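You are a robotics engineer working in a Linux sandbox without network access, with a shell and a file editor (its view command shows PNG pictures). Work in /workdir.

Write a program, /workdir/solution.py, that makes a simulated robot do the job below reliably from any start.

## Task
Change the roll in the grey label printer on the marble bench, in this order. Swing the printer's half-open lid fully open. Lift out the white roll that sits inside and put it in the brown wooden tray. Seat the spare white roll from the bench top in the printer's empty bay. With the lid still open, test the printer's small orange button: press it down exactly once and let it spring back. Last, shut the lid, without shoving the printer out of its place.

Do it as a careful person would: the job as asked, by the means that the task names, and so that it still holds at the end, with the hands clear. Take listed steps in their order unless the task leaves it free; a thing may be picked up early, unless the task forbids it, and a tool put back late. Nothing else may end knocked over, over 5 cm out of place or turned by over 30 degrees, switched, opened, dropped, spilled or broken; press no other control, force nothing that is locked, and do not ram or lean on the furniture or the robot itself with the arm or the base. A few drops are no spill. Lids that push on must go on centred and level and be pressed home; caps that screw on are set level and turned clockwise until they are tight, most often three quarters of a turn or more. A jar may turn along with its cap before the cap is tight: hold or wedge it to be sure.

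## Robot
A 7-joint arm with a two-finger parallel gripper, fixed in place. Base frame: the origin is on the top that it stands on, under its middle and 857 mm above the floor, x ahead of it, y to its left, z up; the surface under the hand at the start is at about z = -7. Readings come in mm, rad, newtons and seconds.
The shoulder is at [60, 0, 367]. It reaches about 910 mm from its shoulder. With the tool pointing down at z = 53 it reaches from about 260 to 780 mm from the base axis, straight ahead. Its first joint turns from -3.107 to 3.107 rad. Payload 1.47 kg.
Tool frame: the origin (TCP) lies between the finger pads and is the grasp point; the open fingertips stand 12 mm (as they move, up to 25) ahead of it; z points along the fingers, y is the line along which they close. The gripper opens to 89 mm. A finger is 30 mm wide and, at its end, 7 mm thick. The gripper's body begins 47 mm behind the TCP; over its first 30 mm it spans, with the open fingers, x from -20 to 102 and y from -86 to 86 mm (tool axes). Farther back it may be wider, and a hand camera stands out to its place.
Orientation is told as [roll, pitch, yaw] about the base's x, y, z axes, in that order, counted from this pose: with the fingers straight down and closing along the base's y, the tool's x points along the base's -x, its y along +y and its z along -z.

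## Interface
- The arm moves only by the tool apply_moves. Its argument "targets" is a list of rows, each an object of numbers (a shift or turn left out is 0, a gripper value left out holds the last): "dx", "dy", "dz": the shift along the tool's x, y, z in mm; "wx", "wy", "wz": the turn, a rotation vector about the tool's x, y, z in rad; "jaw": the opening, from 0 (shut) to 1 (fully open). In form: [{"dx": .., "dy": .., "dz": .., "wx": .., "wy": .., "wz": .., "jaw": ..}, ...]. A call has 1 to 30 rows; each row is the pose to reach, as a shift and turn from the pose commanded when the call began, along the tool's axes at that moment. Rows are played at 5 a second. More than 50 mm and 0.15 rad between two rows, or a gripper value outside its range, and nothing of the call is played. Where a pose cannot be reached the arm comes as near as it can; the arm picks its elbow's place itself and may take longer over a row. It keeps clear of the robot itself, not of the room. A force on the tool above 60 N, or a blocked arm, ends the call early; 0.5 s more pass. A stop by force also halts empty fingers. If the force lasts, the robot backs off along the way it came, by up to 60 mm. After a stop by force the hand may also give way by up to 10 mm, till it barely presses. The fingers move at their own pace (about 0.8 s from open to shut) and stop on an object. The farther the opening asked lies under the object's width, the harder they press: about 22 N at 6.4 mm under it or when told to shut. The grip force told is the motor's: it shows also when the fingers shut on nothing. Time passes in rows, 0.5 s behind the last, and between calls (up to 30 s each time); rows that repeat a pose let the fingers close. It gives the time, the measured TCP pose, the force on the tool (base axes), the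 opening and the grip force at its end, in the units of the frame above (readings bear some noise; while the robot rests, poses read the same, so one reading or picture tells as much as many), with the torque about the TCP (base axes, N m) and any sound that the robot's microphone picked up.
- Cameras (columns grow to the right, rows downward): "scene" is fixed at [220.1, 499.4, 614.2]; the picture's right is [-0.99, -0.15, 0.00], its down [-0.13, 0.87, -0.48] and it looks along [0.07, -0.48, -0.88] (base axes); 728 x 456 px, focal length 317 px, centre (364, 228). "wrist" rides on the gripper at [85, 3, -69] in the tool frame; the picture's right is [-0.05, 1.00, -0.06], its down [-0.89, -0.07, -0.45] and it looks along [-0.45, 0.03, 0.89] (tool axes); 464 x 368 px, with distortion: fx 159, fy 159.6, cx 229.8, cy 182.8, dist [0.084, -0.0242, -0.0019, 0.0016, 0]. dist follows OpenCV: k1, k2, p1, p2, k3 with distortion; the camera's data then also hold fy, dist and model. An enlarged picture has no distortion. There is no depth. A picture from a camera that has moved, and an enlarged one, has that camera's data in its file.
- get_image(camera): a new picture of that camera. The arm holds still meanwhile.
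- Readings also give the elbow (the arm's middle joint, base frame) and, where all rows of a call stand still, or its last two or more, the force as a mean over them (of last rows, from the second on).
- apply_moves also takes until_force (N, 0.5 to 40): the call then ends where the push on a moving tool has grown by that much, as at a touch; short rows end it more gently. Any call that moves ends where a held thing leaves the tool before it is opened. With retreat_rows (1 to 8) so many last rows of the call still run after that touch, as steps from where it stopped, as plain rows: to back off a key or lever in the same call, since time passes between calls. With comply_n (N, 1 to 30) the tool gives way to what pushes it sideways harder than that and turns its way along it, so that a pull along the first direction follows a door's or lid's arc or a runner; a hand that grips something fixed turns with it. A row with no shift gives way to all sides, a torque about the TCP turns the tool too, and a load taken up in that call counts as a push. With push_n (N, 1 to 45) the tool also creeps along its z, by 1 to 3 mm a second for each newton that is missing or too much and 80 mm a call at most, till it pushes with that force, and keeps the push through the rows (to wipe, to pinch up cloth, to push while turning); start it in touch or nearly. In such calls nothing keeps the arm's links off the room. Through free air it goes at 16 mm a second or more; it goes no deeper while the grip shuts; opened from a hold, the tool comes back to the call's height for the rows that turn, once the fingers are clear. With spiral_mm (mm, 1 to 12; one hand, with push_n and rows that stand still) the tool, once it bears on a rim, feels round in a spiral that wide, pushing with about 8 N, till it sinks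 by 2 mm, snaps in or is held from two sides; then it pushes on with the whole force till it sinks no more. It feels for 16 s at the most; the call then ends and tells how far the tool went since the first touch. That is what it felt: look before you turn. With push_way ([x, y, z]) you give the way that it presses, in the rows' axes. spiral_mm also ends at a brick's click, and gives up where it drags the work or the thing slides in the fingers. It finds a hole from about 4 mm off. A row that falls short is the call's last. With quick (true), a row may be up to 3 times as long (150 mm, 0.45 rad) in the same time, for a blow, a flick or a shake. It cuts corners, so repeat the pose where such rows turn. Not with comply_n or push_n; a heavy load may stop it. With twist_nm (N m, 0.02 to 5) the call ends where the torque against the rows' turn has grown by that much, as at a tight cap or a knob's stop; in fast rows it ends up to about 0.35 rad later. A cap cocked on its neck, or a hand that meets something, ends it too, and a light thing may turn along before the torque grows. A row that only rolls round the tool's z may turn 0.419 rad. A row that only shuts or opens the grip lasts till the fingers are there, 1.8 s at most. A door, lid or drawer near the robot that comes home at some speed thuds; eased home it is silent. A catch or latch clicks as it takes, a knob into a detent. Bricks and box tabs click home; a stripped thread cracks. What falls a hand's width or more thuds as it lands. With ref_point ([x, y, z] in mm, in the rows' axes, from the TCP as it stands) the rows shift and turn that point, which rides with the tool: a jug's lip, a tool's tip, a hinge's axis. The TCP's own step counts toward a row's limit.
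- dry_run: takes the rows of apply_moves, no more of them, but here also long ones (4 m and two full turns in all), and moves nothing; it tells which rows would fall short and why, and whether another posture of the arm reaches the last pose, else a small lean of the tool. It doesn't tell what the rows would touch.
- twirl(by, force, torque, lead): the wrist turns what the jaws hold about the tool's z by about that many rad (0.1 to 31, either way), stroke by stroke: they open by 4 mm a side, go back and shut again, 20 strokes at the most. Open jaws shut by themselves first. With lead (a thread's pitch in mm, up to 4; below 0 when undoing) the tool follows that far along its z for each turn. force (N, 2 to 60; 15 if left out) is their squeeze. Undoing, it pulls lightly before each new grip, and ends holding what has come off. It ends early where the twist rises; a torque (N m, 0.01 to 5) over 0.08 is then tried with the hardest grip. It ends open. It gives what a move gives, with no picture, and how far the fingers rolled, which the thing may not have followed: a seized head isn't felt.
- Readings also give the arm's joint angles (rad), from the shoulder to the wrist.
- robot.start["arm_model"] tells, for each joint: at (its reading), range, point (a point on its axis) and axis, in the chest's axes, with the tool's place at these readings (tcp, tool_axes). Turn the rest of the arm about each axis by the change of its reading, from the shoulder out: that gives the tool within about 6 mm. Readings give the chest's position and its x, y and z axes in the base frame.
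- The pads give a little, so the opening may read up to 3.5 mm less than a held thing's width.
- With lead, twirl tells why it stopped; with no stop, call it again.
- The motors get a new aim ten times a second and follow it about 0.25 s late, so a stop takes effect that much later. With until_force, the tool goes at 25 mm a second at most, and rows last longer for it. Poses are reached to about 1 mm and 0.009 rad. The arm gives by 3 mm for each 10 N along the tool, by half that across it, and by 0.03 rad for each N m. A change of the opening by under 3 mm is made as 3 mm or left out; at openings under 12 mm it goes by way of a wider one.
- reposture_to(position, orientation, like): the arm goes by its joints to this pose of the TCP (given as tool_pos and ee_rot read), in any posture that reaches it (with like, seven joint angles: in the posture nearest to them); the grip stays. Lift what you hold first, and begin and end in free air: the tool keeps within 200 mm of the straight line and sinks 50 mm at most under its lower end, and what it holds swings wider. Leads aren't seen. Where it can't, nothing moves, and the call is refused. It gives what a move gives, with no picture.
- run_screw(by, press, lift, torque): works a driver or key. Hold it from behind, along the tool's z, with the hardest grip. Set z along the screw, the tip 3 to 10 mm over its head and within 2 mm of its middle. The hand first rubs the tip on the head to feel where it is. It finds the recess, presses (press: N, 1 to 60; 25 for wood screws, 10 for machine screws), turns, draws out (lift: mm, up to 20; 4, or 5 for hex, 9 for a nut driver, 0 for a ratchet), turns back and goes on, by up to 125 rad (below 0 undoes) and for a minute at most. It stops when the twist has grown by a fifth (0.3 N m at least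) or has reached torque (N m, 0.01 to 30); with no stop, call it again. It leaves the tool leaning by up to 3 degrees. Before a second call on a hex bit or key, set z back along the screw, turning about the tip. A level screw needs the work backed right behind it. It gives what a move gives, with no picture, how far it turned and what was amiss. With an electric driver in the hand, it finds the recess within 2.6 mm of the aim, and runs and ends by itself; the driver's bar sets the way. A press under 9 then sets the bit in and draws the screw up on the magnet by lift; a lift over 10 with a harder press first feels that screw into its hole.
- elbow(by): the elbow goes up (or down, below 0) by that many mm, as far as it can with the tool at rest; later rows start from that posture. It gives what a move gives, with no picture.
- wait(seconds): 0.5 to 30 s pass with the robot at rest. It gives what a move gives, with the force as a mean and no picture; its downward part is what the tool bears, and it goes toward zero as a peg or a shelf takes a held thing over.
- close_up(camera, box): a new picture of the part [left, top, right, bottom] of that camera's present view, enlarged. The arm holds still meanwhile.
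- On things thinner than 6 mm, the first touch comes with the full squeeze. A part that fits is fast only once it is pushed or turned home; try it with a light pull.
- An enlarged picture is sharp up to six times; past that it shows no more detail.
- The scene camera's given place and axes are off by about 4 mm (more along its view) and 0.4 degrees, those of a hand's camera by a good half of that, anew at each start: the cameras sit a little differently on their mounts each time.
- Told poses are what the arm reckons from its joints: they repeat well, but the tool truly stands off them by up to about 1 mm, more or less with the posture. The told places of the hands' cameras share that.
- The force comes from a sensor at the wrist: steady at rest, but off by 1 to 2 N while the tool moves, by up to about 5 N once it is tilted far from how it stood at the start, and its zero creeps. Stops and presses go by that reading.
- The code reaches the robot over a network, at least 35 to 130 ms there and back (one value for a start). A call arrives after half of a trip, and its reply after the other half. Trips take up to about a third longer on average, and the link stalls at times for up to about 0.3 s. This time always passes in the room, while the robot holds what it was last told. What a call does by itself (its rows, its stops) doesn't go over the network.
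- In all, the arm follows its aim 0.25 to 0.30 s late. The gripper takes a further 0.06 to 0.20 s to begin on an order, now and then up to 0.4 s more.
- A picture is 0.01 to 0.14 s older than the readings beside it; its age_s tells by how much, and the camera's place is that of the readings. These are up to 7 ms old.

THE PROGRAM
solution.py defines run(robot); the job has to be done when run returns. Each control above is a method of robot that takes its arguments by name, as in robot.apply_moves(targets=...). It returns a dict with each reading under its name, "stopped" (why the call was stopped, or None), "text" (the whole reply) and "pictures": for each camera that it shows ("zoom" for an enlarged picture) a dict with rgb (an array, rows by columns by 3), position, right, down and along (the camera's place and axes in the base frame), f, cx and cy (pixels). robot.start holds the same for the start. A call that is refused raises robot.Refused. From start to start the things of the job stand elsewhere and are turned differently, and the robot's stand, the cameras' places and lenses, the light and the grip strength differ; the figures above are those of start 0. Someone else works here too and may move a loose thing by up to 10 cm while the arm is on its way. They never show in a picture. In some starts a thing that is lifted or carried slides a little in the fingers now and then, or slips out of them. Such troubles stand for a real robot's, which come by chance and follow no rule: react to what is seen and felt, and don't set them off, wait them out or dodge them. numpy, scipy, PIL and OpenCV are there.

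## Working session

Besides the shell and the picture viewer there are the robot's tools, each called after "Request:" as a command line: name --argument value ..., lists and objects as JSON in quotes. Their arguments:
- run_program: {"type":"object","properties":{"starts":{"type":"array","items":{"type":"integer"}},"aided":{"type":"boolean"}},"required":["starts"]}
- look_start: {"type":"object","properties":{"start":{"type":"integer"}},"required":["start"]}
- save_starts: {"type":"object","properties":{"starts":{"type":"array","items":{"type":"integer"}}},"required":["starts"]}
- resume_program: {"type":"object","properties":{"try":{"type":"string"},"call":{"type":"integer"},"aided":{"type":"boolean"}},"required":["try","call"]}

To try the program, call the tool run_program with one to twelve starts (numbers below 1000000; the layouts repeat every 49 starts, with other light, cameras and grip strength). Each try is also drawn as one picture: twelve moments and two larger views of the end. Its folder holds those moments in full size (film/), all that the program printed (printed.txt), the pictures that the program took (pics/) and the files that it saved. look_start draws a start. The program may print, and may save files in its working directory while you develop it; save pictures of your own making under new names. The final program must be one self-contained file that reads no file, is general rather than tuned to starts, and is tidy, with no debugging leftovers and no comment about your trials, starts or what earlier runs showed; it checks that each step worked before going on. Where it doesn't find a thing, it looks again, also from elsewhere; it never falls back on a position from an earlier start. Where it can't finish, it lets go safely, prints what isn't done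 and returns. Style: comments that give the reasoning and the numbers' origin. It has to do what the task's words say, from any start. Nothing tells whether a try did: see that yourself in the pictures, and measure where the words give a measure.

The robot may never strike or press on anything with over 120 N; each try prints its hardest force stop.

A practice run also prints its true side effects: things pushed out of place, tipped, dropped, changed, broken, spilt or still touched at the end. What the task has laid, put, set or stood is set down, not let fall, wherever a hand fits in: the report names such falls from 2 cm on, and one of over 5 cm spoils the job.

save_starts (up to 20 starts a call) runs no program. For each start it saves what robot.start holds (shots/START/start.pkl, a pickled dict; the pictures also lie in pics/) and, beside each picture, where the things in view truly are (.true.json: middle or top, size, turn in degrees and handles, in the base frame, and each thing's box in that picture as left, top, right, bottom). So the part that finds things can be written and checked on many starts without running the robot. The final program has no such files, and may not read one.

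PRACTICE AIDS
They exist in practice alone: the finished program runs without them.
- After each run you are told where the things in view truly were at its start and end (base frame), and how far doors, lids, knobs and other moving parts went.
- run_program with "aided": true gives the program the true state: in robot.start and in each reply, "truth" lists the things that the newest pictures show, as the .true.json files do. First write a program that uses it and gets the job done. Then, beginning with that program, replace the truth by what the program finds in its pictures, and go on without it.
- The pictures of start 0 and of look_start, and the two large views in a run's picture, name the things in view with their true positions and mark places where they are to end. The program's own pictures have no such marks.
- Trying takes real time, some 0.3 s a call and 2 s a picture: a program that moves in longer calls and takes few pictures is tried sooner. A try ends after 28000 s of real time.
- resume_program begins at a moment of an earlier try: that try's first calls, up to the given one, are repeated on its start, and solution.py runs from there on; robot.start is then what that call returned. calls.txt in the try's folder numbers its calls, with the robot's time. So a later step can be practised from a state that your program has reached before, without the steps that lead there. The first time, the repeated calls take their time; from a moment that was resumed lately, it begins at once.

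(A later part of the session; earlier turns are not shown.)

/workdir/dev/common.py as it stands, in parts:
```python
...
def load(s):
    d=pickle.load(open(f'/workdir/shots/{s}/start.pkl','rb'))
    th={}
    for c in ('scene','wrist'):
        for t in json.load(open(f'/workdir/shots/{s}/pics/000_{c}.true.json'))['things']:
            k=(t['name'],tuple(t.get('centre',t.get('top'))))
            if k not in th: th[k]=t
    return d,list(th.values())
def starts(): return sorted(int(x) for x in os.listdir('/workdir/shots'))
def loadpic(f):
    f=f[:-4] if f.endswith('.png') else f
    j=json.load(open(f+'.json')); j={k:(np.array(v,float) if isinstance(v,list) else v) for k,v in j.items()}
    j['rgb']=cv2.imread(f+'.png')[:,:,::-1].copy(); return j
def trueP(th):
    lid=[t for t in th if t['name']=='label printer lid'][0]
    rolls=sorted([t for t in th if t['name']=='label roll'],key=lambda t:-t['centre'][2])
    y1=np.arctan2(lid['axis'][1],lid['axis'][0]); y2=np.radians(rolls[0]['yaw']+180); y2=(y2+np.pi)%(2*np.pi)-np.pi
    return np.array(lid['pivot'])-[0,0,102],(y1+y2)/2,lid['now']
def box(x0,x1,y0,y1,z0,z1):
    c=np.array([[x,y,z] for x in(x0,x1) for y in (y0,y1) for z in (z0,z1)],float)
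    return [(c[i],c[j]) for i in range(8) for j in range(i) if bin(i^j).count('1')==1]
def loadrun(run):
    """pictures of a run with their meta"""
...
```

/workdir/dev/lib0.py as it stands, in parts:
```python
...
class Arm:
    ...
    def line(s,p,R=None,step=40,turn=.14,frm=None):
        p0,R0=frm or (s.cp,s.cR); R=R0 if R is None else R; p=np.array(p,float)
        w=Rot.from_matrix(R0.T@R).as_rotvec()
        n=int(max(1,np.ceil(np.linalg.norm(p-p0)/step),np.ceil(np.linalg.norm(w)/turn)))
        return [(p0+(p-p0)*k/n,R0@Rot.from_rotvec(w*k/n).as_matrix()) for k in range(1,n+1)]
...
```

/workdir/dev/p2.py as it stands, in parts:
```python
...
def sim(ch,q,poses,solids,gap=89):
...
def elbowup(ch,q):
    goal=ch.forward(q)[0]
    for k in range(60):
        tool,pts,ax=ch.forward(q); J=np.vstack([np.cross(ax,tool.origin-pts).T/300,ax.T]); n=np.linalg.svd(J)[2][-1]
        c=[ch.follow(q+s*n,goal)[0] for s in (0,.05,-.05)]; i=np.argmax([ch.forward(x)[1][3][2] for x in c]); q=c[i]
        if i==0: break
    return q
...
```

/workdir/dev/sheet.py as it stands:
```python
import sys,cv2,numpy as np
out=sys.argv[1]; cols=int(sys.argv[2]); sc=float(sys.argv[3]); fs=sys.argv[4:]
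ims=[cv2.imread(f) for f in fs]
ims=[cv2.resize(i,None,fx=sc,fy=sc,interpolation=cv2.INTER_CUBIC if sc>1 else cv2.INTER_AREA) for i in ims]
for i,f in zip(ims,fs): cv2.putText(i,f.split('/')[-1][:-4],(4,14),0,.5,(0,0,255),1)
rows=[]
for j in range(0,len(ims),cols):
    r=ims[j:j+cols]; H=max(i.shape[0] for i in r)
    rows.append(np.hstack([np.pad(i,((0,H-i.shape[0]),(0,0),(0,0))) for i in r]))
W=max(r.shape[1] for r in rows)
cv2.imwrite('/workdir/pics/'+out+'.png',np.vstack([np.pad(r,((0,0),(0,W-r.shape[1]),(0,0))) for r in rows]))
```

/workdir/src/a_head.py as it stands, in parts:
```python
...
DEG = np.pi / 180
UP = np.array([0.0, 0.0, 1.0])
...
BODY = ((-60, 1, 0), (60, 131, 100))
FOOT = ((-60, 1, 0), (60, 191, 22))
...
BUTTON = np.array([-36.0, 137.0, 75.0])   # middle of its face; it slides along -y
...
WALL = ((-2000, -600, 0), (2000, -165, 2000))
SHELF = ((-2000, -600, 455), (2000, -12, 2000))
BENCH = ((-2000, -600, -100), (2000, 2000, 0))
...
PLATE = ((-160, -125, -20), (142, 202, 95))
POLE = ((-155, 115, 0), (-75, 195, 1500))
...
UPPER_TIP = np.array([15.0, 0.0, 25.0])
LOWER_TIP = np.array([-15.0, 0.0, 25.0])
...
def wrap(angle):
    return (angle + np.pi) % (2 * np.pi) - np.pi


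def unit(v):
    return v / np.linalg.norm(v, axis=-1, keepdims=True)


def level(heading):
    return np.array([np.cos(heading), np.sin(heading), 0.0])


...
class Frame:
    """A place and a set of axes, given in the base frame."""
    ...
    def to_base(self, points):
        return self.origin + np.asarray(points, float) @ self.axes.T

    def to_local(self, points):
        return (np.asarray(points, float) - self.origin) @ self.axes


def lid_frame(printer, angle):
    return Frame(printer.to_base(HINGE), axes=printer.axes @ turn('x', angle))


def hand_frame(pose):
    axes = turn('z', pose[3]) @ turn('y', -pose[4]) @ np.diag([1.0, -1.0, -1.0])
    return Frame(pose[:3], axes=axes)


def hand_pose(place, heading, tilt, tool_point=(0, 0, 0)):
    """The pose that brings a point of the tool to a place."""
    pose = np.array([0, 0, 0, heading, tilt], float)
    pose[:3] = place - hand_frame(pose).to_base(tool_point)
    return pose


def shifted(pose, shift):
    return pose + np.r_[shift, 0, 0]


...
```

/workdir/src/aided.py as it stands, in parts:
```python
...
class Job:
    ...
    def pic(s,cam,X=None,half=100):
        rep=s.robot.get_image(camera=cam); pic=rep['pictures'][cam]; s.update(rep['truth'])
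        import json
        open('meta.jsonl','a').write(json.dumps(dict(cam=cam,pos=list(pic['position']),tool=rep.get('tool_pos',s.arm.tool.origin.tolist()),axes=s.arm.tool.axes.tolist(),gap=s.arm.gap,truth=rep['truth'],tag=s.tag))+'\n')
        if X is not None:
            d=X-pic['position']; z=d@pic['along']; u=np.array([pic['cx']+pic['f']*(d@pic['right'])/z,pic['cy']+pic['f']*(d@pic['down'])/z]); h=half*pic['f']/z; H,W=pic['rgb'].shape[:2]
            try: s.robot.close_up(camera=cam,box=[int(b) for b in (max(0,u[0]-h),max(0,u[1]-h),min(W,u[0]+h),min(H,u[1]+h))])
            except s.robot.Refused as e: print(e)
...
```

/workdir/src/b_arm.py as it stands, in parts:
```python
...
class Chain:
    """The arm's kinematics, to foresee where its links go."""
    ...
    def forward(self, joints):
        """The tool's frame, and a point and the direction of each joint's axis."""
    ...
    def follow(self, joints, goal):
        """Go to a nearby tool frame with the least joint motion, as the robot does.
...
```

```bash
cd /workdir && cat > dev/p3.py <<'EOF'
import sys; sys.path.insert(0,'/workdir/dev')
from p2 import *
R={}
for s in starts():
    d,th=load(s); o,yaw,lid=trueP(th); P=Frame(o,yaw); ch=Chain(d); h=yaw-np.pi/2
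    solids=[(Frame(),PLATE),(Frame(),POLE)]+[(P,b) for b in (BODY,FOOT,WALL,SHELF,BENCH)]
    az=lambda X:np.arctan2(*(X[:3]-ch.shoulder)[1::-1])
    q=elbowup(ch,np.array(d['joint angles'])); p0=np.r_[d['tool_pos'],0,0]; p0[3]=az(p0)-(q[6]+wrap(az(p0)-np.pi-q[6]))
    hub=hand_pose(P.to_base((-10,205,200)),h,45*DEG)
    via0=np.r_[ch.shoulder[:2]+330*level(az(p0))[:2],p0[2],p0[3],0]
    via=np.r_[ch.shoulder[:2]+380*level(az(hub))[:2],330,h,0]
    q,r=sim(ch,q,[p0,via0,via,hub],solids); R.setdefault('hub',[]).append((q,r))
    L=lambda an,r,t,tilt,tp: hand_pose(lid_frame(P,an*DEG).to_base((0,r,t)),h,tilt*DEG,tp)
    for n,p in [('look2',hand_pose(P.to_base((130,190,200)),h-15*DEG,45*DEG)),('open0',L(30,190,0,56,UPPER_TIP)),('open',L(105,102,0,56,UPPER_TIP)),('bay',hand_pose(P.to_base((0,60,190)),h,33*DEG)),('btn',hand_pose(P.to_base(BUTTON+[0,35,0]),h,45*DEG,UPPER_TIP))]+[('hook%d'%t,shifted(L(113,112,12,t,LOWER_TIP-[0,0,-10]),UP*0)) for t in (35,40,45,50)]:
        R.setdefault(n,[]).append(sim(ch,q,[hub,p],solids))
for n,v in R.items():
    q=np.array([a for a,b in v if b is not None]); r=np.array([b for a,b in v if b is not None]); print(n,len(r),'\n  q',q.min(0),q.max(0),'\n  sv,sp,dq,lr,hr',r.min(0),np.median(r,0))
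EOF
python3 dev/p3.py
```

```text
hub 36 
  q [-1.4  -1.2  -0.6   2.12 -1.33  0.52  1.16] [0.48 0.46 2.02 2.52 0.66 1.22 2.46] 
  sv,sp,dq,lr,hr [  0.15  -0.19   0.13 -41.94   8.81] [  0.31   0.39   0.23  18.04 109.49]
look2 36 
  q [-1.93 -1.35 -0.42  1.17 -1.32  1.    1.45] [0.6  0.99 2.27 1.76 0.55 1.61 2.4 ] 
  sv,sp,dq,lr,hr [  0.23   0.59   0.16 -13.03 106.2 ] [  0.3    0.72   0.21 151.43 106.2 ]
open0 36 
  q [-1.38 -1.38 -0.64  2.07 -1.49  0.52  1.27] [0.56 0.54 2.01 2.47 0.61 1.41 2.57] 
  sv,sp,dq,lr,hr [  0.3    0.48   0.08 -44.39 100.19] [  0.41   0.6    0.09 165.8  100.19]
open 36 
  q [-1.9  -1.27 -0.72  1.82 -1.81  0.11  0.94] [0.31 0.76 2.   2.42 0.7  1.15 2.41] 
  sv,sp,dq,lr,hr [  0.24   0.61   0.06 -22.07  83.01] [  0.39   0.72   0.08 108.89  83.01]
bay 36 
  q [-2.04 -0.94 -0.4   1.9  -1.32  0.33  0.74] [0.19 0.58 2.22 2.42 0.73 0.97 2.08] 
  sv,sp,dq,lr,hr [  0.28   0.64   0.09 -10.74  72.6 ] [ 0.36  0.78  0.1  68.13 72.6 ]
btn 36 
  q [-1.56 -1.27 -0.63  2.14 -1.72  0.25  1.22] [0.5  0.72 2.23 2.55 0.85 1.23 2.77] 
  sv,sp,dq,lr,hr [  0.24   0.28   0.06 -28.71  43.29] [  0.4    0.44   0.08 133.81  43.29]
hook35 36 
  q [-2.32 -0.89 -0.33  1.6  -1.3   0.35  0.6 ] [0.07 0.67 2.27 2.24 0.66 0.96 1.84] 
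  sv,sp,dq,lr,hr [  0.28   0.63   0.09 -25.12  45.51] [  0.35   0.77   0.11 -15.5   45.51]
hook40 36 
  q [-2.23 -0.95 -0.41  1.66 -1.4   0.28  0.65] [0.12 0.67 2.19 2.28 0.66 0.97 1.95] 
  sv,sp,dq,lr,hr [  0.27   0.63   0.07 -17.82  62.03] [ 0.35  0.77  0.08  2.27 62.03]
hook45 36 
  q [-2.15 -1.02 -0.5   1.7  -1.52  0.22  0.71] [0.16 0.68 2.12 2.32 0.66 0.99 2.07] 
  sv,sp,dq,lr,hr [  0.27   0.63   0.06 -19.9   78.1 ] [ 0.36  0.76  0.07 22.48 78.1 ]
hook50 36 
  q [-2.07 -1.1  -0.59  1.72 -1.65  0.16  0.77] [0.21 0.7  2.05 2.35 0.67 1.03 2.18] 
  sv,sp,dq,lr,hr [  0.26   0.63   0.05 -21.95  78.91] [ 0.36  0.75  0.07 43.59 78.91]
```

```bash
cd /workdir && cat > dev/p1.py <<'EOF'
import sys; sys.path.insert(0,'/workdir/dev')
from common import *
exec(open('/workdir/src/a_head.py').read())
R={}
for s in starts():
    d,th=load(s); o,yaw,lid=trueP(th); P=Frame(o,yaw)
    for t in th: R.setdefault(t['name']+('_top' if 'top' in t else ''),[]).append(np.r_[P.to_local(t.get('centre',t.get('top'))),(t.get('yaw',0)-yaw/DEG+45)%90-45,(list(t.get('size',[]))+[0,0,0])[:3]])
for n,v in R.items():
    v=np.array(v); print(n,len(v),v.min(0)[:4].round(0),v.max(0)[:4].round(0),v[:,4:].mean(0).round(0))
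D=np.array([np.r_[load(s)[0]['pictures']['wrist']['dist'],load(s)[0]['pictures']['wrist']['f']] for s in starts()]); np.set_printoptions(precision=4); print(D.min(0),D.max(0)); print(load(0)[0]['pictures']['wrist'].keys(), load(0)[0].keys())
EOF
python3 dev/p1.py
```

```text
label printer lid 39 [ -1.  29. 141. -45.] [  1.  42. 151.  44.] [0. 0. 0.]
label roll 78 [-260.   55.   25.  -41.] [154. 515.  51.  43.] [60. 60. 50.]
amenity tray_top 39 [ 29. 211.   5. -43.] [393. 474.   7.  45.] [233. 146.   0.]
print button 27 [-37. 134.  75. -45.] [-35. 135.  75.  44.] [0. 0. 0.]
toothpaste tube 83 [-315. -137.  532.  -20.] [-172.  -71.  541.   13.] [ 39.  26. 114.]
hand cream tube 44 [-521. -137.  532.  -16.] [-381.  -70.  541.   18.] [ 39.  26. 112.]
label printer 12 [-1. 95. 50. -0.] [ 1. 97. 50.  0.] [120. 190. 100.]
wrapped jasmine soap 12 [-382.  166.    8.  -36.] [-273.  246.   10.   41.] [54. 54. 18.]
amenity tray 4 [ 56. 211.  11. -17.] [189. 467.  14.  32.] [249. 168.  25.]
mini lotion bottle 14 [ 187. -139.  518.  -25.] [246. -67. 523.   1.] [31. 31. 82.]
sun cream tube 9 [-656. -135.  532.  -17.] [-586.  -73.  539.   14.] [ 40.  27. 113.]
mini shampoo bottle 15 [-394.   60.   39.  -21.] [-282.  105.   44.   39.] [32. 32. 83.]
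rechargeable battery 5 [-430.  134.   25.   -0.] [-430.  137.   25.    0.] [14. 14. 50.]
label printer plug 8 [   9. -193.  170.   -0.] [  10. -191.  170.    0.] [36. 40. 43.]
label printer cord 4 [ 17. -97.  46. -44.] [ 18. -96.  47.  43.] [0. 0. 0.]
toothbrush charger plug 1 [ 170. -192.  170.    0.] [ 170. -192.  170.    0.] [36. 40. 43.]
battery charger contact cover 5 [-460.  -70.   77.  -44.] [-460.  -68.   78.   41.] [0. 0. 0.]
battery charger 1 [-460.  -38.   36.    0.] [-460.  -38.   36.    0.] [100. 110.  72.]
label printer bay_top 3 [-1. 56. 26. -0.] [ 1. 56. 26.  0.] [100.  90.   0.]
battery charger plug 4 [-471. -193.  170.   -0.] [-470. -190.  170.    0.] [36. 40. 43.]
[  0.0324  -0.0399  -0.0019  -0.0018   0.     132.5   ] [  0.1      0.0018   0.002    0.0022   0.     202.6   ]
dict_keys(['position', 'right', 'down', 'along', 'f', 'cx', 'cy', 'fy', 'dist', 'model', 'age_s', 'rgb']) dict_keys(['stopped', 'text', 'time_s', 'tool_pos', 'ee_rot', 'contact_force', 'wrist_torque', 'finger_gap', 'finger_force', 'joint angles', 'elbow', 'chest position', 'chest axes', 'pictures', 'arm_model'])
```

```bash
cd /workdir && cat > dev/p4.py <<'EOF'
import sys; sys.path.insert(0,'/workdir/dev')
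from p2 import *
def setup(s):
    d,th=load(s); o,yaw,lid=trueP(th); P=Frame(o,yaw); ch=Chain(d); h=yaw-np.pi/2
    solids=[(Frame(),PLATE),(Frame(),POLE)]+[(P,b) for b in (BODY,FOOT,WALL,SHELF,BENCH)]
    az=lambda X:np.arctan2(*(X[:3]-ch.shoulder)[1::-1])
    home=hand_pose(P.to_base((0,230,300)),h,0)
    q=np.array([az(home),0,0,2.1,0,1.1,az(home)-h])
    for k in range(4): q=ch.follow(q,hand_frame(home))[0]
    hub=hand_pose(P.to_base((0,170,190)),h,33*DEG)
    q,r=sim(ch,q,[home,hub],solids)
    return d,th,P,ch,h,solids,az,hub,q
if __name__=='__main__':
  R={}
  for s in starts():
    d,th,P,ch,h,solids,az,hub,q=setup(s)
    L=lambda an,r,t,tilt,tp: hand_pose(lid_frame(P,an*DEG).to_base((0,r,t)),h,tilt*DEG,tp)
    for n,p in [('look1',hand_pose(P.to_base((-30,205,200)),h,45*DEG)),('look2',hand_pose(P.to_base((130,190,200)),h-15*DEG,45*DEG)),('open0',L(30,190,0,56,UPPER_TIP)),('open',L(105,102,0,56,UPPER_TIP)),('bay',hand_pose(P.to_base((0,60,190)),h,33*DEG)),('btn',hand_pose(P.to_base(BUTTON+[0,35,0]),h,45*DEG,UPPER_TIP))]+[('hook%d'%t,shifted(L(113,112,12,t,LOWER_TIP-[0,0,30]),UP*0)) for t in (45,50)]:
        R.setdefault(n,[]).append(sim(ch,q,[hub,p],solids))
    sp=[np.array(t['centre']) for t in th if t['name']=='label roll' and t['centre'][2]<35][0]
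    rr=np.hypot(*(sp-ch.shoulder)[:2])
    if rr<300:
        out=[]
        for o in (-150,-120,-90,-60,0,30,60,80,100,120,140,160):
            hh=az(sp)-o*DEG; g=hand_pose(sp+UP*33-5*level(hh),hh,33*DEG); up=shifted(g,UP*125)
            q2,r=sim(ch,q,[hub,np.r_[hub[:3],az(hub)-o*DEG,hub[4]],up,g],solids)
            if r is not None and r[1]>.05: out.append('%d: sv%.2f sp%.2f lr%d q6 %.1f q7 %.1f'%(o,r[0],r[1],r[3],q2[5],q2[6]))
        print(s,int(rr),' | '.join(out))
  for n,v in R.items():
    q=np.array([a for a,b in v if b is not None]); r=np.array([b for a,b in v if b is not None]); print(n,len(r),' q',q.min(0),q.max(0),'\n  sv,sp,dq,lr,hr',r.min(0),np.median(r,0))
EOF
python3 dev/p4.py
```

```text
2 292 60: sv0.19 sp0.16 lr65 q6 0.7 q7 2.9 | 80: sv0.28 sp0.14 lr62 q6 0.7 q7 2.9 | 100: sv0.36 sp0.11 lr82 q6 0.8 q7 2.9 | 120: sv0.41 sp0.06 lr89 q6 0.9 q7 3.0
5 272 60: sv0.23 sp0.05 lr109 q6 0.5 q7 3.0 | 80: sv0.27 sp0.14 lr111 q6 0.6 q7 2.9 | 100: sv0.33 sp0.20 lr116 q6 0.6 q7 2.9 | 120: sv0.36 sp0.22 lr127 q6 0.7 q7 2.8 | 140: sv0.33 sp0.19 lr113 q6 0.8 q7 2.9 | 160: sv0.30 sp0.09 lr75 q6 0.8 q7 2.9
6 220 120: sv0.36 sp0.08 lr109 q6 0.7 q7 3.0 | 140: sv0.32 sp0.08 lr111 q6 0.7 q7 3.0
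8 287 60: sv0.24 sp0.11 lr90 q6 0.6 q7 2.9 | 80: sv0.28 sp0.17 lr100 q6 0.6 q7 2.9 | 100: sv0.35 sp0.19 lr116 q6 0.7 q7 2.9 | 120: sv0.39 sp0.18 lr135 q6 0.7 q7 2.9 | 140: sv0.38 sp0.13 lr101 q6 0.8 q7 2.9 | 160: sv0.36 sp0.06 lr64 q6 0.9 q7 3.0
9 271 60: sv0.23 sp0.05 lr105 q6 0.6 q7 3.0 | 80: sv0.28 sp0.11 lr106 q6 0.6 q7 2.9 | 100: sv0.33 sp0.16 lr106 q6 0.6 q7 2.9 | 120: sv0.33 sp0.16 lr113 q6 0.7 q7 2.9 | 140: sv0.28 sp0.13 lr113 q6 0.8 q7 2.9 | 160: sv0.24 sp0.07 lr74 q6 0.8 q7 3.0
10 255 60: sv0.17 sp0.07 lr70 q6 0.7 q7 3.0 | 80: sv0.25 sp0.07 lr68 q6 0.7 q7 3.0 | 100: sv0.34 sp0.07 lr73 q6 0.7 q7 3.0
15 281 -60: sv0.05 sp0.21 lr22 q6 -0.2 q7 1.0 | 60: sv0.21 sp0.08 lr91 q6 0.6 q7 3.0 | 80: sv0.29 sp0.10 lr92 q6 0.7 q7 3.0 | 100: sv0.35 sp0.11 lr93 q6 0.7 q7 2.9 | 120: sv0.37 sp0.09 lr98 q6 0.8 q7 3.0
16 252 80: sv0.25 sp0.05 lr73 q6 0.7 q7 3.0 | 100: sv0.33 sp0.05 lr85 q6 0.7 q7 3.0
19 242 
29 243 80: sv0.27 sp0.05 lr97 q6 0.6 q7 3.0 | 100: sv0.32 sp0.10 lr100 q6 0.6 q7 3.0 | 120: sv0.39 sp0.11 lr113 q6 0.7 q7 2.9 | 140: sv0.40 sp0.09 lr85 q6 0.8 q7 3.0
32 227 100: sv0.30 sp0.06 lr76 q6 0.6 q7 3.0 | 120: sv0.35 sp0.08 lr107 q6 0.7 q7 3.0 | 140: sv0.35 sp0.07 lr94 q6 0.7 q7 3.0
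34 168 
look1 39  q [-0.82  0.04 -0.32  2.16 -1.24  0.68  2.21] [ 1.05  0.32  0.18  2.54 -0.95  0.99  2.42] 
  sv,sp,dq,lr,hr [  0.31   0.62   0.14 122.63  95.68] [  0.39   0.72   0.16 150.33  95.68]
look2 39  q [-0.83  0.57 -0.21  1.14 -0.94  1.09  1.99] [ 1.    0.95  0.12  1.76 -0.64  1.37  2.33] 
  sv,sp,dq,lr,hr [  0.24   0.73   0.19 158.4   88.12] [  0.31   0.89   0.25 190.29  88.12]
open0 39  q [-0.74  0.21 -0.34  2.02 -1.37  0.81  2.38] [ 1.12  0.48  0.17  2.42 -1.06  1.15  2.56] 
  sv,sp,dq,lr,hr [  0.31   0.5    0.11 141.21  87.09] [  0.38   0.6    0.13 167.29  87.09]
open 39  q [-0.99  0.29 -0.51  1.8  -1.66  0.48  2.18] [ 0.87  0.68 -0.08  2.28 -1.24  0.85  2.44] 
  sv,sp,dq,lr,hr [  0.26   0.61   0.1  108.84  75.18] [  0.35   0.73   0.11 108.98  75.18]
bay 39  q [-1.2   0.19 -0.23  1.88 -1.06  0.49  1.57] [ 0.72  0.54 -0.04  2.34 -0.77  0.68  1.99] 
  sv,sp,dq,lr,hr [ 0.27  0.75  0.04 67.26 72.6 ] [ 0.32  0.97  0.05 71.95 72.6 ]
btn 39  q [-0.78  0.43 -0.4   2.12 -1.56  0.51  2.52] [ 1.07  0.63  0.1   2.44 -1.08  0.86  2.77] 
  sv,sp,dq,lr,hr [  0.27   0.28   0.13 151.3   43.29] [  0.35   0.43   0.15 181.37  43.29]
hook45 39  q [-1.28  0.33 -0.35  1.58 -1.35  0.41  1.61] [ 0.65  0.76 -0.16  2.15 -0.91  0.61  2.1 ] 
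  sv,sp,dq,lr,hr [ 0.25  0.75  0.05 -9.38 56.74] [ 0.29  0.97  0.07 -5.71 56.74]
hook50 39  q [-1.21  0.34 -0.42  1.6  -1.51  0.39  1.79] [ 0.71  0.77 -0.16  2.16 -1.06  0.64  2.23] 
  sv,sp,dq,lr,hr [ 0.25  0.75  0.06 11.67 67.31] [ 0.29  0.96  0.07 13.23 67.31]
```

```bash
cd /workdir && cat > dev/p5.py <<'EOF'
import sys; sys.path.insert(0,'/workdir/dev')
from p2 import *
def swivel(ch,q,ang):
    goal=ch.forward(q)[0]
    def cur(q):
        p=ch.forward(q)[1]; u=unit(p[5]-p[1]); e=p[3]-p[1]; e-=u*(e@u); l=unit(np.cross(UP,u)); return np.arctan2(e@l,e@np.cross(u,l))
    for k in range(200):
        tool,pts,ax=ch.forward(q); J=np.vstack([np.cross(ax,tool.origin-pts).T/300,ax.T]); n=np.linalg.svd(J)[2][-1]
        c=[ch.follow(q+s*n,goal)[0] for s in (0,.08,-.08)]; i=np.argmin([abs(cur(x)-ang) for x in c]); q=c[i]
        if i==0: break
    return q
for sw in (-40,-20,0,20,40,60):
  R={}; near=[]
  for s in (0,6,9,19,29,30,34,3,10):
    d,th=load(s); o,yaw,lid=trueP(th); P=Frame(o,yaw); ch=Chain(d); h=yaw-np.pi/2
    solids=[(Frame(),PLATE),(Frame(),POLE)]+[(P,b) for b in (BODY,FOOT,WALL,SHELF,BENCH)]
    az=lambda X:np.arctan2(*(X[:3]-ch.shoulder)[1::-1])
    home=hand_pose(P.to_base((0,230,300)),h,0)
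    q=np.array([az(home),0,0,2.1,0,1.1,az(home)-h])
    for k in range(4): q=ch.follow(q,hand_frame(home))[0]
    hub=hand_pose(P.to_base((0,170,190)),h,33*DEG)
    q,r=sim(ch,q,[home,hub],solids); q=swivel(ch,q,sw*DEG)
    L=lambda an,r,t,tilt,tp: hand_pose(lid_frame(P,an*DEG).to_base((0,r,t)),h,tilt*DEG,tp)
    for n,p in [('open',L(105,102,0,56,UPPER_TIP)),('bay',hand_pose(P.to_base((0,60,190)),h,33*DEG)),('btn',hand_pose(P.to_base(BUTTON+[0,35,0]),h,45*DEG,UPPER_TIP))]+[('hook%d'%t,L(113,112,12,t,LOWER_TIP-[0,0,30])) for t in (45,)]+[('rolled%d'%t,L(111,124,8,t,(44,0,-12))) for t in (35,40)]:
        R.setdefault(n,[]).append(sim(ch,q,[hub,p],solids))
    sp=[np.array(t['centre']) for t in th if t['name']=='label roll' and t['centre'][2]<35][0]
    best=(-9,)
    for o in (0,30,60,90,120,150):
        hh=az(sp)-o*DEG; g=hand_pose(sp+UP*33-5*level(hh),hh,33*DEG); up=shifted(g,UP*125)
        q2,r=sim(ch,q,[hub,up,g],solids)
        if r is not None and r[3]>15 and r[0]>.15: best=max(best,(round(r[1],2),o,int(r[3]),round(r[0],2)))
    near.append((s,)+tuple(map(float,best)))
  print('SW',sw,near)
  for n,v in R.items():
    r=np.array([b for a,b in v if b is not None]); print('   ',n,len(r),'sv,sp,dq,lr,hr',r.min(0))
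EOF
python3 dev/p5.py
```

```text
SW -40 [(0, 0.86, 30.0, 65.0, 0.39), (6, -0.28, 120.0, 78.0, 0.18), (9, -0.02, 90.0, 104.0, 0.16), (19, -0.26, 120.0, 56.0, 0.22), (29, 0.13, 60.0, 20.0, 0.19), (30, 0.65, 60.0, 159.0, 0.39), (34, -0.47, 150.0, 65.0, 0.16), (3, 0.23, 30.0, 85.0, 0.17), (10, -0.22, 120.0, 38.0, 0.2)]
    open 9 sv,sp,dq,lr,hr [ 0.34  0.66  0.09 22.65 75.18]
    bay 9 sv,sp,dq,lr,hr [ 0.35  0.72  0.05  5.59 72.6 ]
    btn 9 sv,sp,dq,lr,hr [ 0.35  0.24  0.1  23.67 43.29]
    hook45 9 sv,sp,dq,lr,hr [ 0.35  0.71  0.05 -9.56 56.74]
    rolled35 9 sv,sp,dq,lr,hr [  0.36   0.72   0.05 -12.05  64.03]
    rolled40 9 sv,sp,dq,lr,hr [ 0.35  0.71  0.05 -0.28 61.82]
SW -20 [(0, 0.92, 0.0, 62.0, 0.22), (6, -0.34, 150.0, 77.0, 0.19), (9, -0.16, 120.0, 91.0, 0.17), (19, -0.36, 150.0, 87.0, 0.16), (29, -9.0), (30, 0.82, 30.0, 187.0, 0.25), (34, -9.0), (3, -0.09, 120.0, 151.0, 0.18), (10, -9.0)]
    open 9 sv,sp,dq,lr,hr [ 0.26  0.63  0.09 62.28 75.18]
    bay 9 sv,sp,dq,lr,hr [ 0.25  0.78  0.04 63.1  72.6 ]
    btn 9 sv,sp,dq,lr,hr [ 0.28  0.24  0.12 65.34 43.29]
    hook45 9 sv,sp,dq,lr,hr [ 0.25  0.77  0.05 -9.92 56.74]
    rolled35 9 sv,sp,dq,lr,hr [ 0.26  0.78  0.05 -7.12 64.03]
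    rolled40 9 sv,sp,dq,lr,hr [ 0.26  0.76  0.05 12.23 61.82]
SW 0 [(0, 1.0, 60.0, 188.0, 0.32), (6, 0.04, 120.0, 101.0, 0.37), (9, 0.1, 90.0, 95.0, 0.31), (19, 0.01, 120.0, 90.0, 0.39), (29, 0.14, 120.0, 116.0, 0.39), (30, 0.68, 60.0, 207.0, 0.28), (34, -0.17, 150.0, 73.0, 0.34), (3, 0.26, 60.0, 63.0, 0.23), (10, 0.07, 60.0, 64.0, 0.16)]
    open 9 sv,sp,dq,lr,hr [  0.3    0.62   0.1  108.85  75.18]
    bay 9 sv,sp,dq,lr,hr [ 0.3   0.75  0.05 67.66 72.6 ]
    btn 9 sv,sp,dq,lr,hr [  0.3    0.29   0.14 146.83  43.29]
    hook45 9 sv,sp,dq,lr,hr [ 0.27  0.75  0.06 -9.21 56.74]
    rolled35 9 sv,sp,dq,lr,hr [ 0.27  0.75  0.05 -2.33 64.03]
    rolled40 9 sv,sp,dq,lr,hr [ 0.27  0.75  0.05 13.59 61.82]
SW 20 [(0, 0.98, 60.0, 147.0, 0.32), (6, 0.23, 90.0, 47.0, 0.15), (9, 0.39, 90.0, 66.0, 0.21), (19, 0.11, 150.0, 32.0, 0.28), (29, 0.42, 150.0, 60.0, 0.17), (30, 1.04, 90.0, 222.0, 0.33), (34, -9.0), (3, -9.0), (10, 0.14, 150.0, 19.0, 0.23)]
    open 9 sv,sp,dq,lr,hr [ 0.27  0.69  0.1  65.76 75.18]
    bay 9 sv,sp,dq,lr,hr [ 0.24  0.69  0.08 76.82 72.6 ]
    btn 9 sv,sp,dq,lr,hr [ 0.28  0.61  0.1  29.46 43.29]
    hook45 9 sv,sp,dq,lr,hr [ 0.25  0.69  0.07  9.91 56.74]
    rolled35 9 sv,sp,dq,lr,hr [ 0.24  0.69  0.09 27.   64.03]
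    rolled40 9 sv,sp,dq,lr,hr [ 0.25  0.69  0.08 37.85 61.82]
SW 40 [(0, 0.92, 60.0, 106.0, 0.37), (6, -9.0), (9, -9.0), (19, -9.0), (29, -9.0), (30, 0.88, 90.0, 214.0, 0.39), (34, 0.39, 150.0, 80.0, 0.34), (3, -9.0), (10, -9.0)]
    open 9 sv,sp,dq,lr,hr [ 0.37  0.67  0.09 13.39 75.18]
    bay 9 sv,sp,dq,lr,hr [ 0.38  0.68  0.09 23.73 72.6 ]
    btn 9 sv,sp,dq,lr,hr [ 0.35  0.61  0.09 -5.32 43.29]
    hook45 9 sv,sp,dq,lr,hr [ 0.36  0.68  0.09 21.99 56.74]
    rolled35 9 sv,sp,dq,lr,hr [ 0.36  0.68  0.1  26.84 64.03]
    rolled40 9 sv,sp,dq,lr,hr [ 0.36  0.68  0.09 24.84 61.82]
SW 60 [(0, 0.96, 30.0, 87.0, 0.16), (6, -9.0), (9, -9.0), (19, -9.0), (29, -9.0), (30, 0.79, 60.0, 184.0, 0.29), (34, 0.42, 150.0, 103.0, 0.41), (3, -9.0), (10, -9.0)]
    open 9 sv,sp,dq,lr,hr [ 0.27  0.64  0.07 -0.07 75.18]
    bay 9 sv,sp,dq,lr,hr [ 0.35  0.73  0.08  0.75 72.6 ]
    btn 9 sv,sp,dq,lr,hr [  0.25   0.66   0.08 -18.15  43.29]
    hook45 9 sv,sp,dq,lr,hr [ 0.29  0.73  0.09  2.72 56.74]
    rolled35 9 sv,sp,dq,lr,hr [ 0.32  0.73  0.1   4.47 64.03]
    rolled40 9 sv,sp,dq,lr,hr [ 0.29  0.73  0.09  4.13 61.82]
```

```bash
cd /workdir && sed -i 's/^for sw in (-40.*$/for sw in ((-40,-20,0,20,40,60) if __name__=="__main__" else ()):/' dev/p5.py && cat > dev/p6.py <<'EOF'
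import sys; sys.path.insert(0,'/workdir/dev')
from p5 import *
R={}
for s in starts():
    d,th=load(s); o,yaw,lid=trueP(th); P=Frame(o,yaw); ch=Chain(d); h=yaw-np.pi/2
    solids=[(Frame(),PLATE),(Frame(),POLE)]+[(P,b) for b in (BODY,FOOT,WALL,SHELF,BENCH)]
    az=lambda X:np.arctan2(*(X[:3]-ch.shoulder)[1::-1])
    hub=hand_pose(P.to_base((0,170,190)),h,33*DEG)
    q=np.array([az(hub),.3,0,2.2,2.1,-.8,-1.1])
    for k in range(4): q=ch.follow(q,hand_frame(hub))[0]
    q=swivel(ch,q,0)
    L=lambda an,r,t,tilt,tp: hand_pose(lid_frame(P,an*DEG).to_base((0,r,t)),h,tilt*DEG,tp)
    for n,p in [('look1',hand_pose(P.to_base((-60,205,200)),h,45*DEG)),('look2',hand_pose(P.to_base((100,190,200)),h,45*DEG)),('open0',L(30,190,0,56,UPPER_TIP)),('open',L(105,102,0,56,UPPER_TIP)),('bay',hand_pose(P.to_base((0,60,190)),h,33*DEG)),('btn',hand_pose(P.to_base(BUTTON+[0,35,0]),h,45*DEG,UPPER_TIP))]+[('hook%d'%t,L(113,112,12,t,LOWER_TIP-[0,0,30])) for t in (35,40)]:
        R.setdefault(n,[]).append(sim(ch,q,[hub,p],solids))
    sp=[np.array(t['centre']) for t in th if t['name']=='label roll' and t['centre'][2]<35][0]
    tr=[np.array(t['top']) for t in th if t['name']=='amenity tray' and 'top' in t][0]+UP*25
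    out=[]
    for X in (sp,tr,tr-level(az(tr))*40):
      best=(-9,)
      for o in (0,20,40,60,80,100,120,140):
        hh=az(X)-o*DEG; g=hand_pose(X+UP*33-5*level(hh),hh,33*DEG); up=shifted(g,UP*125)
        q2,r=sim(ch,q,[hub,up,g],solids)
        if r is not None and r[3]>15 and r[0]>.15: best=max(best,(round(r[1],2),o,int(r[3]),round(r[0],2)))
      out.append((int(np.hypot(*(X-ch.shoulder)[:2])),)+tuple(map(float,best)))
    print(s,*out)
for n,v in R.items():
    q=np.array([a for a,b in v if b is not None]); r=np.array([b for a,b in v if b is not None]); print(n,len(r),' q',q.min(0)[3:],q.max(0)[3:],'sv,sp,dq,lr,hr',r.min(0))
EOF
python3 dev/p6.py
```

```text
0 (625, 0.71, 40.0, 164.0, 0.17) (648, -9.0) (608, 0.7, 40.0, 166.0, 0.17)
1 (396, 0.7, 60.0, 159.0, 0.16) (824, -9.0) (784, -9.0)
2 (292, 0.72, 80.0, 20.0, 0.24) (586, 0.72, 40.0, 164.0, 0.16) (546, 0.69, 60.0, 161.0, 0.23)
3 (335, 0.68, 80.0, 44.0, 0.26) (659, -9.0) (619, 0.69, 40.0, 172.0, 0.18)
4 (421, 0.74, 60.0, 101.0, 0.18) (640, 0.73, 40.0, 172.0, 0.15) (600, 0.73, 40.0, 164.0, 0.17)
5 (272, 0.6, 80.0, 77.0, 0.25) (559, 0.65, 60.0, 159.0, 0.22) (519, 0.65, 60.0, 141.0, 0.23)
6 (220, 0.54, 80.0, 77.0, 0.21) (688, -9.0) (648, -9.0)
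7 (311, 0.59, 80.0, 120.0, 0.27) (562, 0.67, 60.0, 162.0, 0.22) (522, 0.7, 60.0, 161.0, 0.23)
8 (287, 0.61, 80.0, 93.0, 0.25) (737, -9.0) (697, -9.0)
9 (271, 0.65, 80.0, 77.0, 0.23) (783, -9.0) (743, -9.0)
10 (255, 0.52, 100.0, 66.0, 0.31) (763, -9.0) (723, -9.0)
11 (460, 0.71, 60.0, 102.0, 0.2) (624, 0.71, 40.0, 169.0, 0.17) (584, 0.71, 40.0, 163.0, 0.16)
12 (486, 0.75, 60.0, 154.0, 0.22) (637, 0.75, 40.0, 171.0, 0.16) (597, 0.77, 40.0, 164.0, 0.17)
13 (515, 0.62, 60.0, 110.0, 0.23) (777, -9.0) (737, -9.0)
14 (480, 0.66, 60.0, 155.0, 0.21) (780, -9.0) (740, -9.0)
15 (281, 0.67, 80.0, 56.0, 0.23) (663, -9.0) (623, 0.68, 40.0, 170.0, 0.17)
16 (252, 0.62, 80.0, 28.0, 0.22) (770, -9.0) (730, -9.0)
17 (435, 0.68, 60.0, 112.0, 0.18) (781, -9.0) (741, -9.0)
18 (452, 0.73, 60.0, 140.0, 0.2) (732, -9.0) (692, -9.0)
19 (242, 0.49, 100.0, 59.0, 0.3) (702, -9.0) (662, -9.0)
20 (305, 0.63, 80.0, 87.0, 0.25) (513, 0.69, 60.0, 160.0, 0.23) (473, 0.69, 60.0, 153.0, 0.21)
21 (323, 0.59, 80.0, 108.0, 0.27) (645, 0.68, 40.0, 174.0, 0.15) (605, 0.69, 40.0, 166.0, 0.17)
22 (306, 0.6, 80.0, 99.0, 0.26) (581, 0.72, 40.0, 163.0, 0.16) (541, 0.7, 60.0, 161.0, 0.22)
23 (583, 0.7, 40.0, 136.0, 0.15) (777, -9.0) (737, -9.0)
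24 (320, 0.61, 80.0, 102.0, 0.26) (701, -9.0) (661, -9.0)
25 (431, 0.7, 60.0, 158.0, 0.18) (622, 0.7, 40.0, 169.0, 0.17) (582, 0.7, 40.0, 163.0, 0.16)
26 (318, 0.61, 80.0, 37.0, 0.25) (523, 0.62, 60.0, 140.0, 0.23) (483, 0.62, 60.0, 121.0, 0.22)
27 (395, 0.76, 60.0, 139.0, 0.16) (600, 0.78, 40.0, 165.0, 0.17) (560, 0.65, 60.0, 163.0, 0.21)
28 (388, 0.72, 60.0, 84.0, 0.17) (584, 0.72, 40.0, 163.0, 0.16) (544, 0.7, 60.0, 161.0, 0.22)
29 (243, 0.59, 80.0, 73.0, 0.23) (534, 0.71, 60.0, 150.0, 0.23) (494, 0.73, 60.0, 133.0, 0.22)
30 (508, 0.67, 60.0, 155.0, 0.23) (843, -9.0) (803, -9.0)
31 (338, 0.59, 80.0, 142.0, 0.28) (533, 0.68, 60.0, 161.0, 0.23) (493, 0.68, 60.0, 160.0, 0.22)
32 (227, 0.57, 80.0, 124.0, 0.22) (703, -9.0) (663, -9.0)
33 (451, 0.67, 60.0, 125.0, 0.19) (804, -9.0) (764, -9.0)
34 (168, 0.46, 100.0, 108.0, 0.28) (814, -9.0) (774, -9.0)
35 (623, 0.7, 40.0, 165.0, 0.17) (805, -9.0) (765, -9.0)
36 (517, 0.66, 60.0, 155.0, 0.23) (769, -9.0) (729, -9.0)
37 (396, 0.68, 60.0, 89.0, 0.16) (610, 0.68, 40.0, 168.0, 0.17) (570, 0.68, 40.0, 163.0, 0.15)
38 (355, 0.6, 80.0, 121.0, 0.28) (831, -9.0) (791, -9.0)
look1 39  q [ 1.77  2.   -1.03 -0.87] [ 2.34  2.33 -0.73 -0.54] sv,sp,dq,lr,hr [  0.23   0.63   0.12 137.62  91.32]
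look2 25  q [ 0.73  2.19 -1.33 -1.41] [ 1.5   2.33 -1.03 -0.95] sv,sp,dq,lr,hr [  0.09   0.33   0.18 194.99  88.72]
open0 39  q [ 1.4   1.96 -1.19 -0.87] [ 2.08  2.26 -0.85 -0.49] sv,sp,dq,lr,hr [  0.24   0.47   0.09 155.83  87.09]
open 39  q [ 1.26  1.75 -0.92 -1.17] [ 1.96  2.16 -0.68 -0.63] sv,sp,dq,lr,hr [  0.17   0.65   0.06 153.97  75.18]
bay 39  q [ 1.1   2.28 -0.97 -1.68] [ 1.86  2.45 -0.71 -1.16] sv,sp,dq,lr,hr [  0.19   0.59   0.06 139.08  72.6 ]
btn 39  q [ 1.56  1.89 -0.91 -0.74] [ 2.19  2.32 -0.58 -0.25] sv,sp,dq,lr,hr [ 0.2   0.63  0.12 97.96 43.29]
hook35 31  q [ 0.6   2.33 -1.09 -1.83] [ 1.59  2.44 -0.74 -1.47] sv,sp,dq,lr,hr [ 0.05  0.56  0.1  29.72 36.25]
hook40 38  q [ 0.62  2.22 -1.05 -1.79] [ 1.67  2.38 -0.71 -1.29] sv,sp,dq,lr,hr [ 0.06  0.61  0.08 54.28 46.36]
```

```bash
cd /workdir && cat > src/c_eyes.py <<'EOF'
# ---------------------------------------------------------------- pictures

class Picture:
    """A picture without lens distortion, and the place it was taken from."""

    def __init__(self, shot, offset=0.0):
        rgb = np.asarray(shot['rgb'], np.float32)
        self.size = np.array(rgb.shape[1::-1])
        self.f, self.centre = shot['f'], np.array([shot['cx'], shot['cy']])
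        self.camera = Frame(np.array(shot['position']) + offset,
                            axes=np.c_[shot['right'], shot['down'], shot['along']])
        if 'dist' in shot:
            lens, ideal = (np.array([[self.f, 0, shot['cx']], [0, fy, shot['cy']], [0, 0, 1]])
                           for fy in (shot['fy'], self.f))
            maps = cv2.initUndistortRectifyMap(lens, np.array(shot['dist']), None, ideal,
                                               tuple(self.size), cv2.CV_32FC1)
            rgb = cv2.remap(rgb, *maps, cv2.INTER_LINEAR, borderMode=cv2.BORDER_REPLICATE)
        self.rgb = rgb

    def project(self, points):
        local = self.camera.to_local(points)
        return self.centre + self.f * local[..., :2] / np.maximum(local[..., 2:], 1.0)
EOF
grep -n "def proj" -A12 dev/lib0.py
cat > dev/c1.py <<'EOF'
import sys; sys.path.insert(0,'/workdir/dev')
from common import *
for f in ('a_head','c_eyes'): exec(open(f'/workdir/src/{f}.py').read())
R={}
for s in starts():
    d,th=load(s); o,yaw,lid=trueP(th); P=Frame(o,yaw); pic=Picture(d['pictures']['scene'])
    L=np.log(cv2.GaussianBlur(pic.rgb,(0,0),1)+8); C=np.dstack([L.mean(2),L[...,0]-L[...,2],L[...,0]-L[...,1]])
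    br=C[...,0]>np.median(C[...,0]); ref=np.median(C[br],0); R.setdefault('ref',[]).append(ref)
    sp=[np.array(t['centre']) for t in th if t['name']=='label roll' and t['centre'][2]<35][0]
    tr=[np.array(t['top']) for t in th if t['name']=='amenity tray' and 'top' in t][0]
    for n,X in dict(foot=P.to_base((0,170,22)),deck=P.to_base((0,120,100)),front=P.to_base((20,131,40)),lcd=P.to_base((-6,131,75)),btn=P.to_base(BUTTON),bench=P.to_base((-90,230,0)),bench2=P.to_base((90,120,0)),tray=tr,core=sp+UP*25,top=sp+[21,0,25],plate=np.array([90,130,90.])).items():
        u=pic.project(X).round().astype(int)
        if (u>=0).all() and (u<pic.size).all(): R.setdefault(n,[]).append(C[u[1],u[0]]-ref)
for n,v in R.items(): print('%6s'%n,len(v),*np.percentile(v,[0,15,50,85,100],axis=0).T)
EOF
python3 dev/c1.py; python3 dev/sheet.py s1 3 0.62 shots/{2,6,8,12,17,19,25,27,30,32,34,38}/pics/000_scene.png
```

```text
53:def proj(pic,X):
54-    d=np.asarray(X,float)-pic['position']; z=d@pic['along']
55-    x=d@pic['right']/z; y=d@pic['down']/z
56-    if 'dist' in pic:
57-        k1,k2,p1,p2,k3=pic['dist']; r2=x*x+y*y; g=1+k1*r2+k2*r2**2+k3*r2**3
58-        x,y=x*g+2*p1*x*y+p2*(r2+2*x*x),y*g+p1*(r2+2*y*y)+2*p2*x*y
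59-    return np.stack([pic['cx']+pic['f']*x,pic['cy']+pic.get('fy',pic['f'])*y],-1)
60-def zoom(robot,cam,pic,X,half):
61-    u=proj(pic,X); h=half*pic['f']/((np.asarray(X)-pic['position'])@pic['along'])
62-    H,W=pic['rgb'].shape[:2]
63-    box=[max(0,u[0]-h),max(0,u[1]-h),min(W,u[0]+h),min(H,u[1]+h)]
64-    rep=robot.close_up(camera=cam,box=[int(b) for b in box]); return rep
65-def truthP(th):
   ref 39 [4.79 4.92 5.02 5.08 5.3 ] [-0.02  0.04  0.12  0.21  0.36] [-0.1  -0.05 -0.01  0.04  0.13]
  foot 39 [-1.03 -0.94 -0.84 -0.74 -0.63] [-0.35 -0.29 -0.26 -0.22 -0.18] [-0.12 -0.09 -0.07 -0.06 -0.04]
  deck 39 [-0.98 -0.93 -0.78 -0.64 -0.22] [-0.31 -0.28 -0.23 -0.15 -0.09] [-0.11 -0.09 -0.07 -0.04 -0.02]
 front 39 [-1.13 -0.99 -0.83 -0.65 -0.5 ] [-0.27 -0.23 -0.19 -0.13 -0.07] [-0.08 -0.06 -0.04 -0.02 -0.01]
   lcd 39 [-1.03 -0.85 -0.53 -0.27 -0.18] [-0.24 -0.18 -0.14 -0.1  -0.05] [-0.13 -0.1  -0.08 -0.05 -0.01]
   btn 39 [-0.98 -0.77 -0.55 -0.45 -0.31] [0.04 0.37 0.63 0.98 1.38] [0.08 0.27 0.37 0.47 0.55]
 bench 39 [-0.2  -0.12 -0.03  0.07  0.17] [-0.02 -0.    0.03  0.06  0.1 ] [-0.01 -0.    0.01  0.03  0.04]
bench2 39 [-0.98 -0.32 -0.22 -0.14  0.24] [-0.22  0.01  0.04  0.08  0.19] [-0.05  0.01  0.02  0.03  0.13]
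  tray 39 [-1.39 -1.26 -1.1  -1.03 -0.89] [0.39 0.47 0.56 0.69 0.75] [0.27 0.4  0.44 0.49 0.53]
  core 39 [-0.55 -0.41 -0.21 -0.04  0.21] [-0.08  0.1   0.35  0.46  0.54] [-0.02  0.06  0.16  0.23  0.27]
   top 39 [-0.17  0.06  0.22  0.33  0.43] [-0.18 -0.11 -0.08 -0.01  0.19] [-0.05 -0.03 -0.02  0.01  0.09]
 plate 36 [-1.25 -1.07 -0.95 -0.85 -0.01] [-0.26 -0.24 -0.2  -0.15 -0.11] [-0.11 -0.08 -0.06 -0.04 -0.02]
```

View /workdir/pics/s1.png

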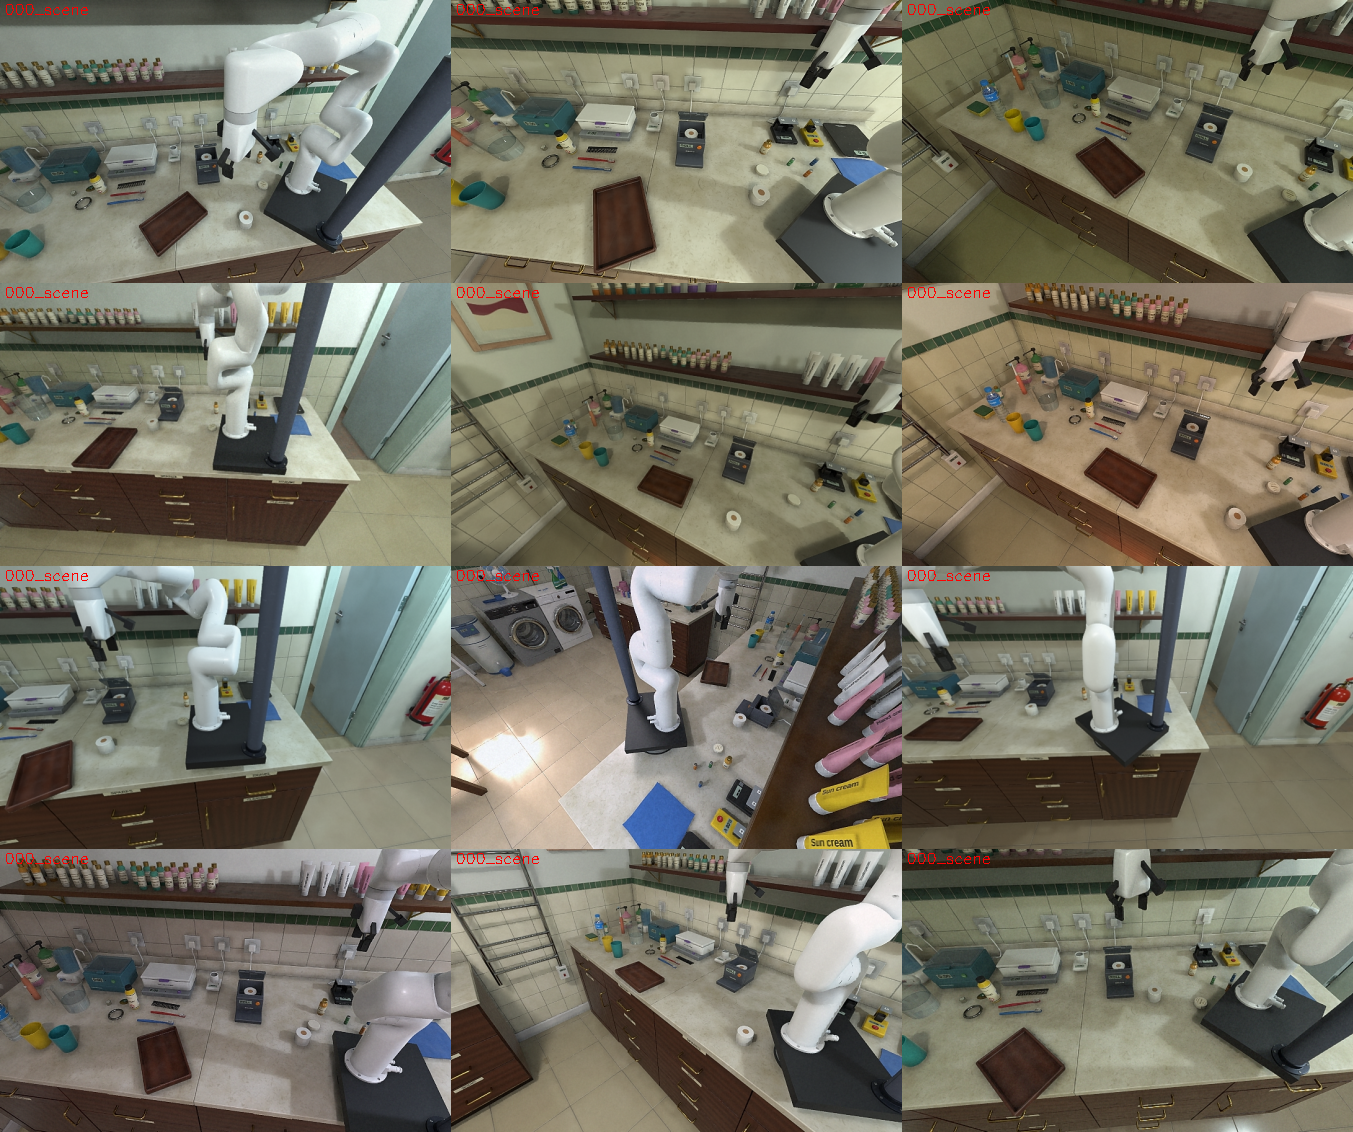

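```bash
cd /workdir && cat > dev/f1.py <<'EOF'
import sys; sys.path.insert(0,'/workdir/dev')
from common import *
for f in ('a_head','c_eyes'): exec(open(f'/workdir/src/{f}.py').read())
ims=[]
for run in ('008_start5','008_start30','008_start10','008_start34'):
    f,m=[(f,m) for f,m in loadrun(run) if m['tag']=='fingers' and 'zoom' in f][0]
    pic=Picture(loadpic(f)); T=Frame(m['tool'],axes=np.array(m['axes'])); k=1.6
    im=cv2.resize((255*(pic.rgb/255)**.5).astype(np.uint8)[:,:,::-1],None,fx=k,fy=k,interpolation=cv2.INTER_CUBIC)
    g=m['gap']/2
    for a,b in box(-15,15,g,g+7,-30,12):
        u,v=((pic.project(T.to_base([a,b]))+.5)*k-.5).round().astype(int); cv2.line(im,tuple(u),tuple(v),(0,0,255),1)
    ims.append(np.pad(im,((0,800),(0,800),(0,0)))[100:560,:745])
cv2.imwrite('/workdir/pics/s1.png',np.vstack([np.hstack(ims[:2]),np.hstack(ims[2:])]))
EOF
python3 dev/f1.py
```

```text
(no output)
```

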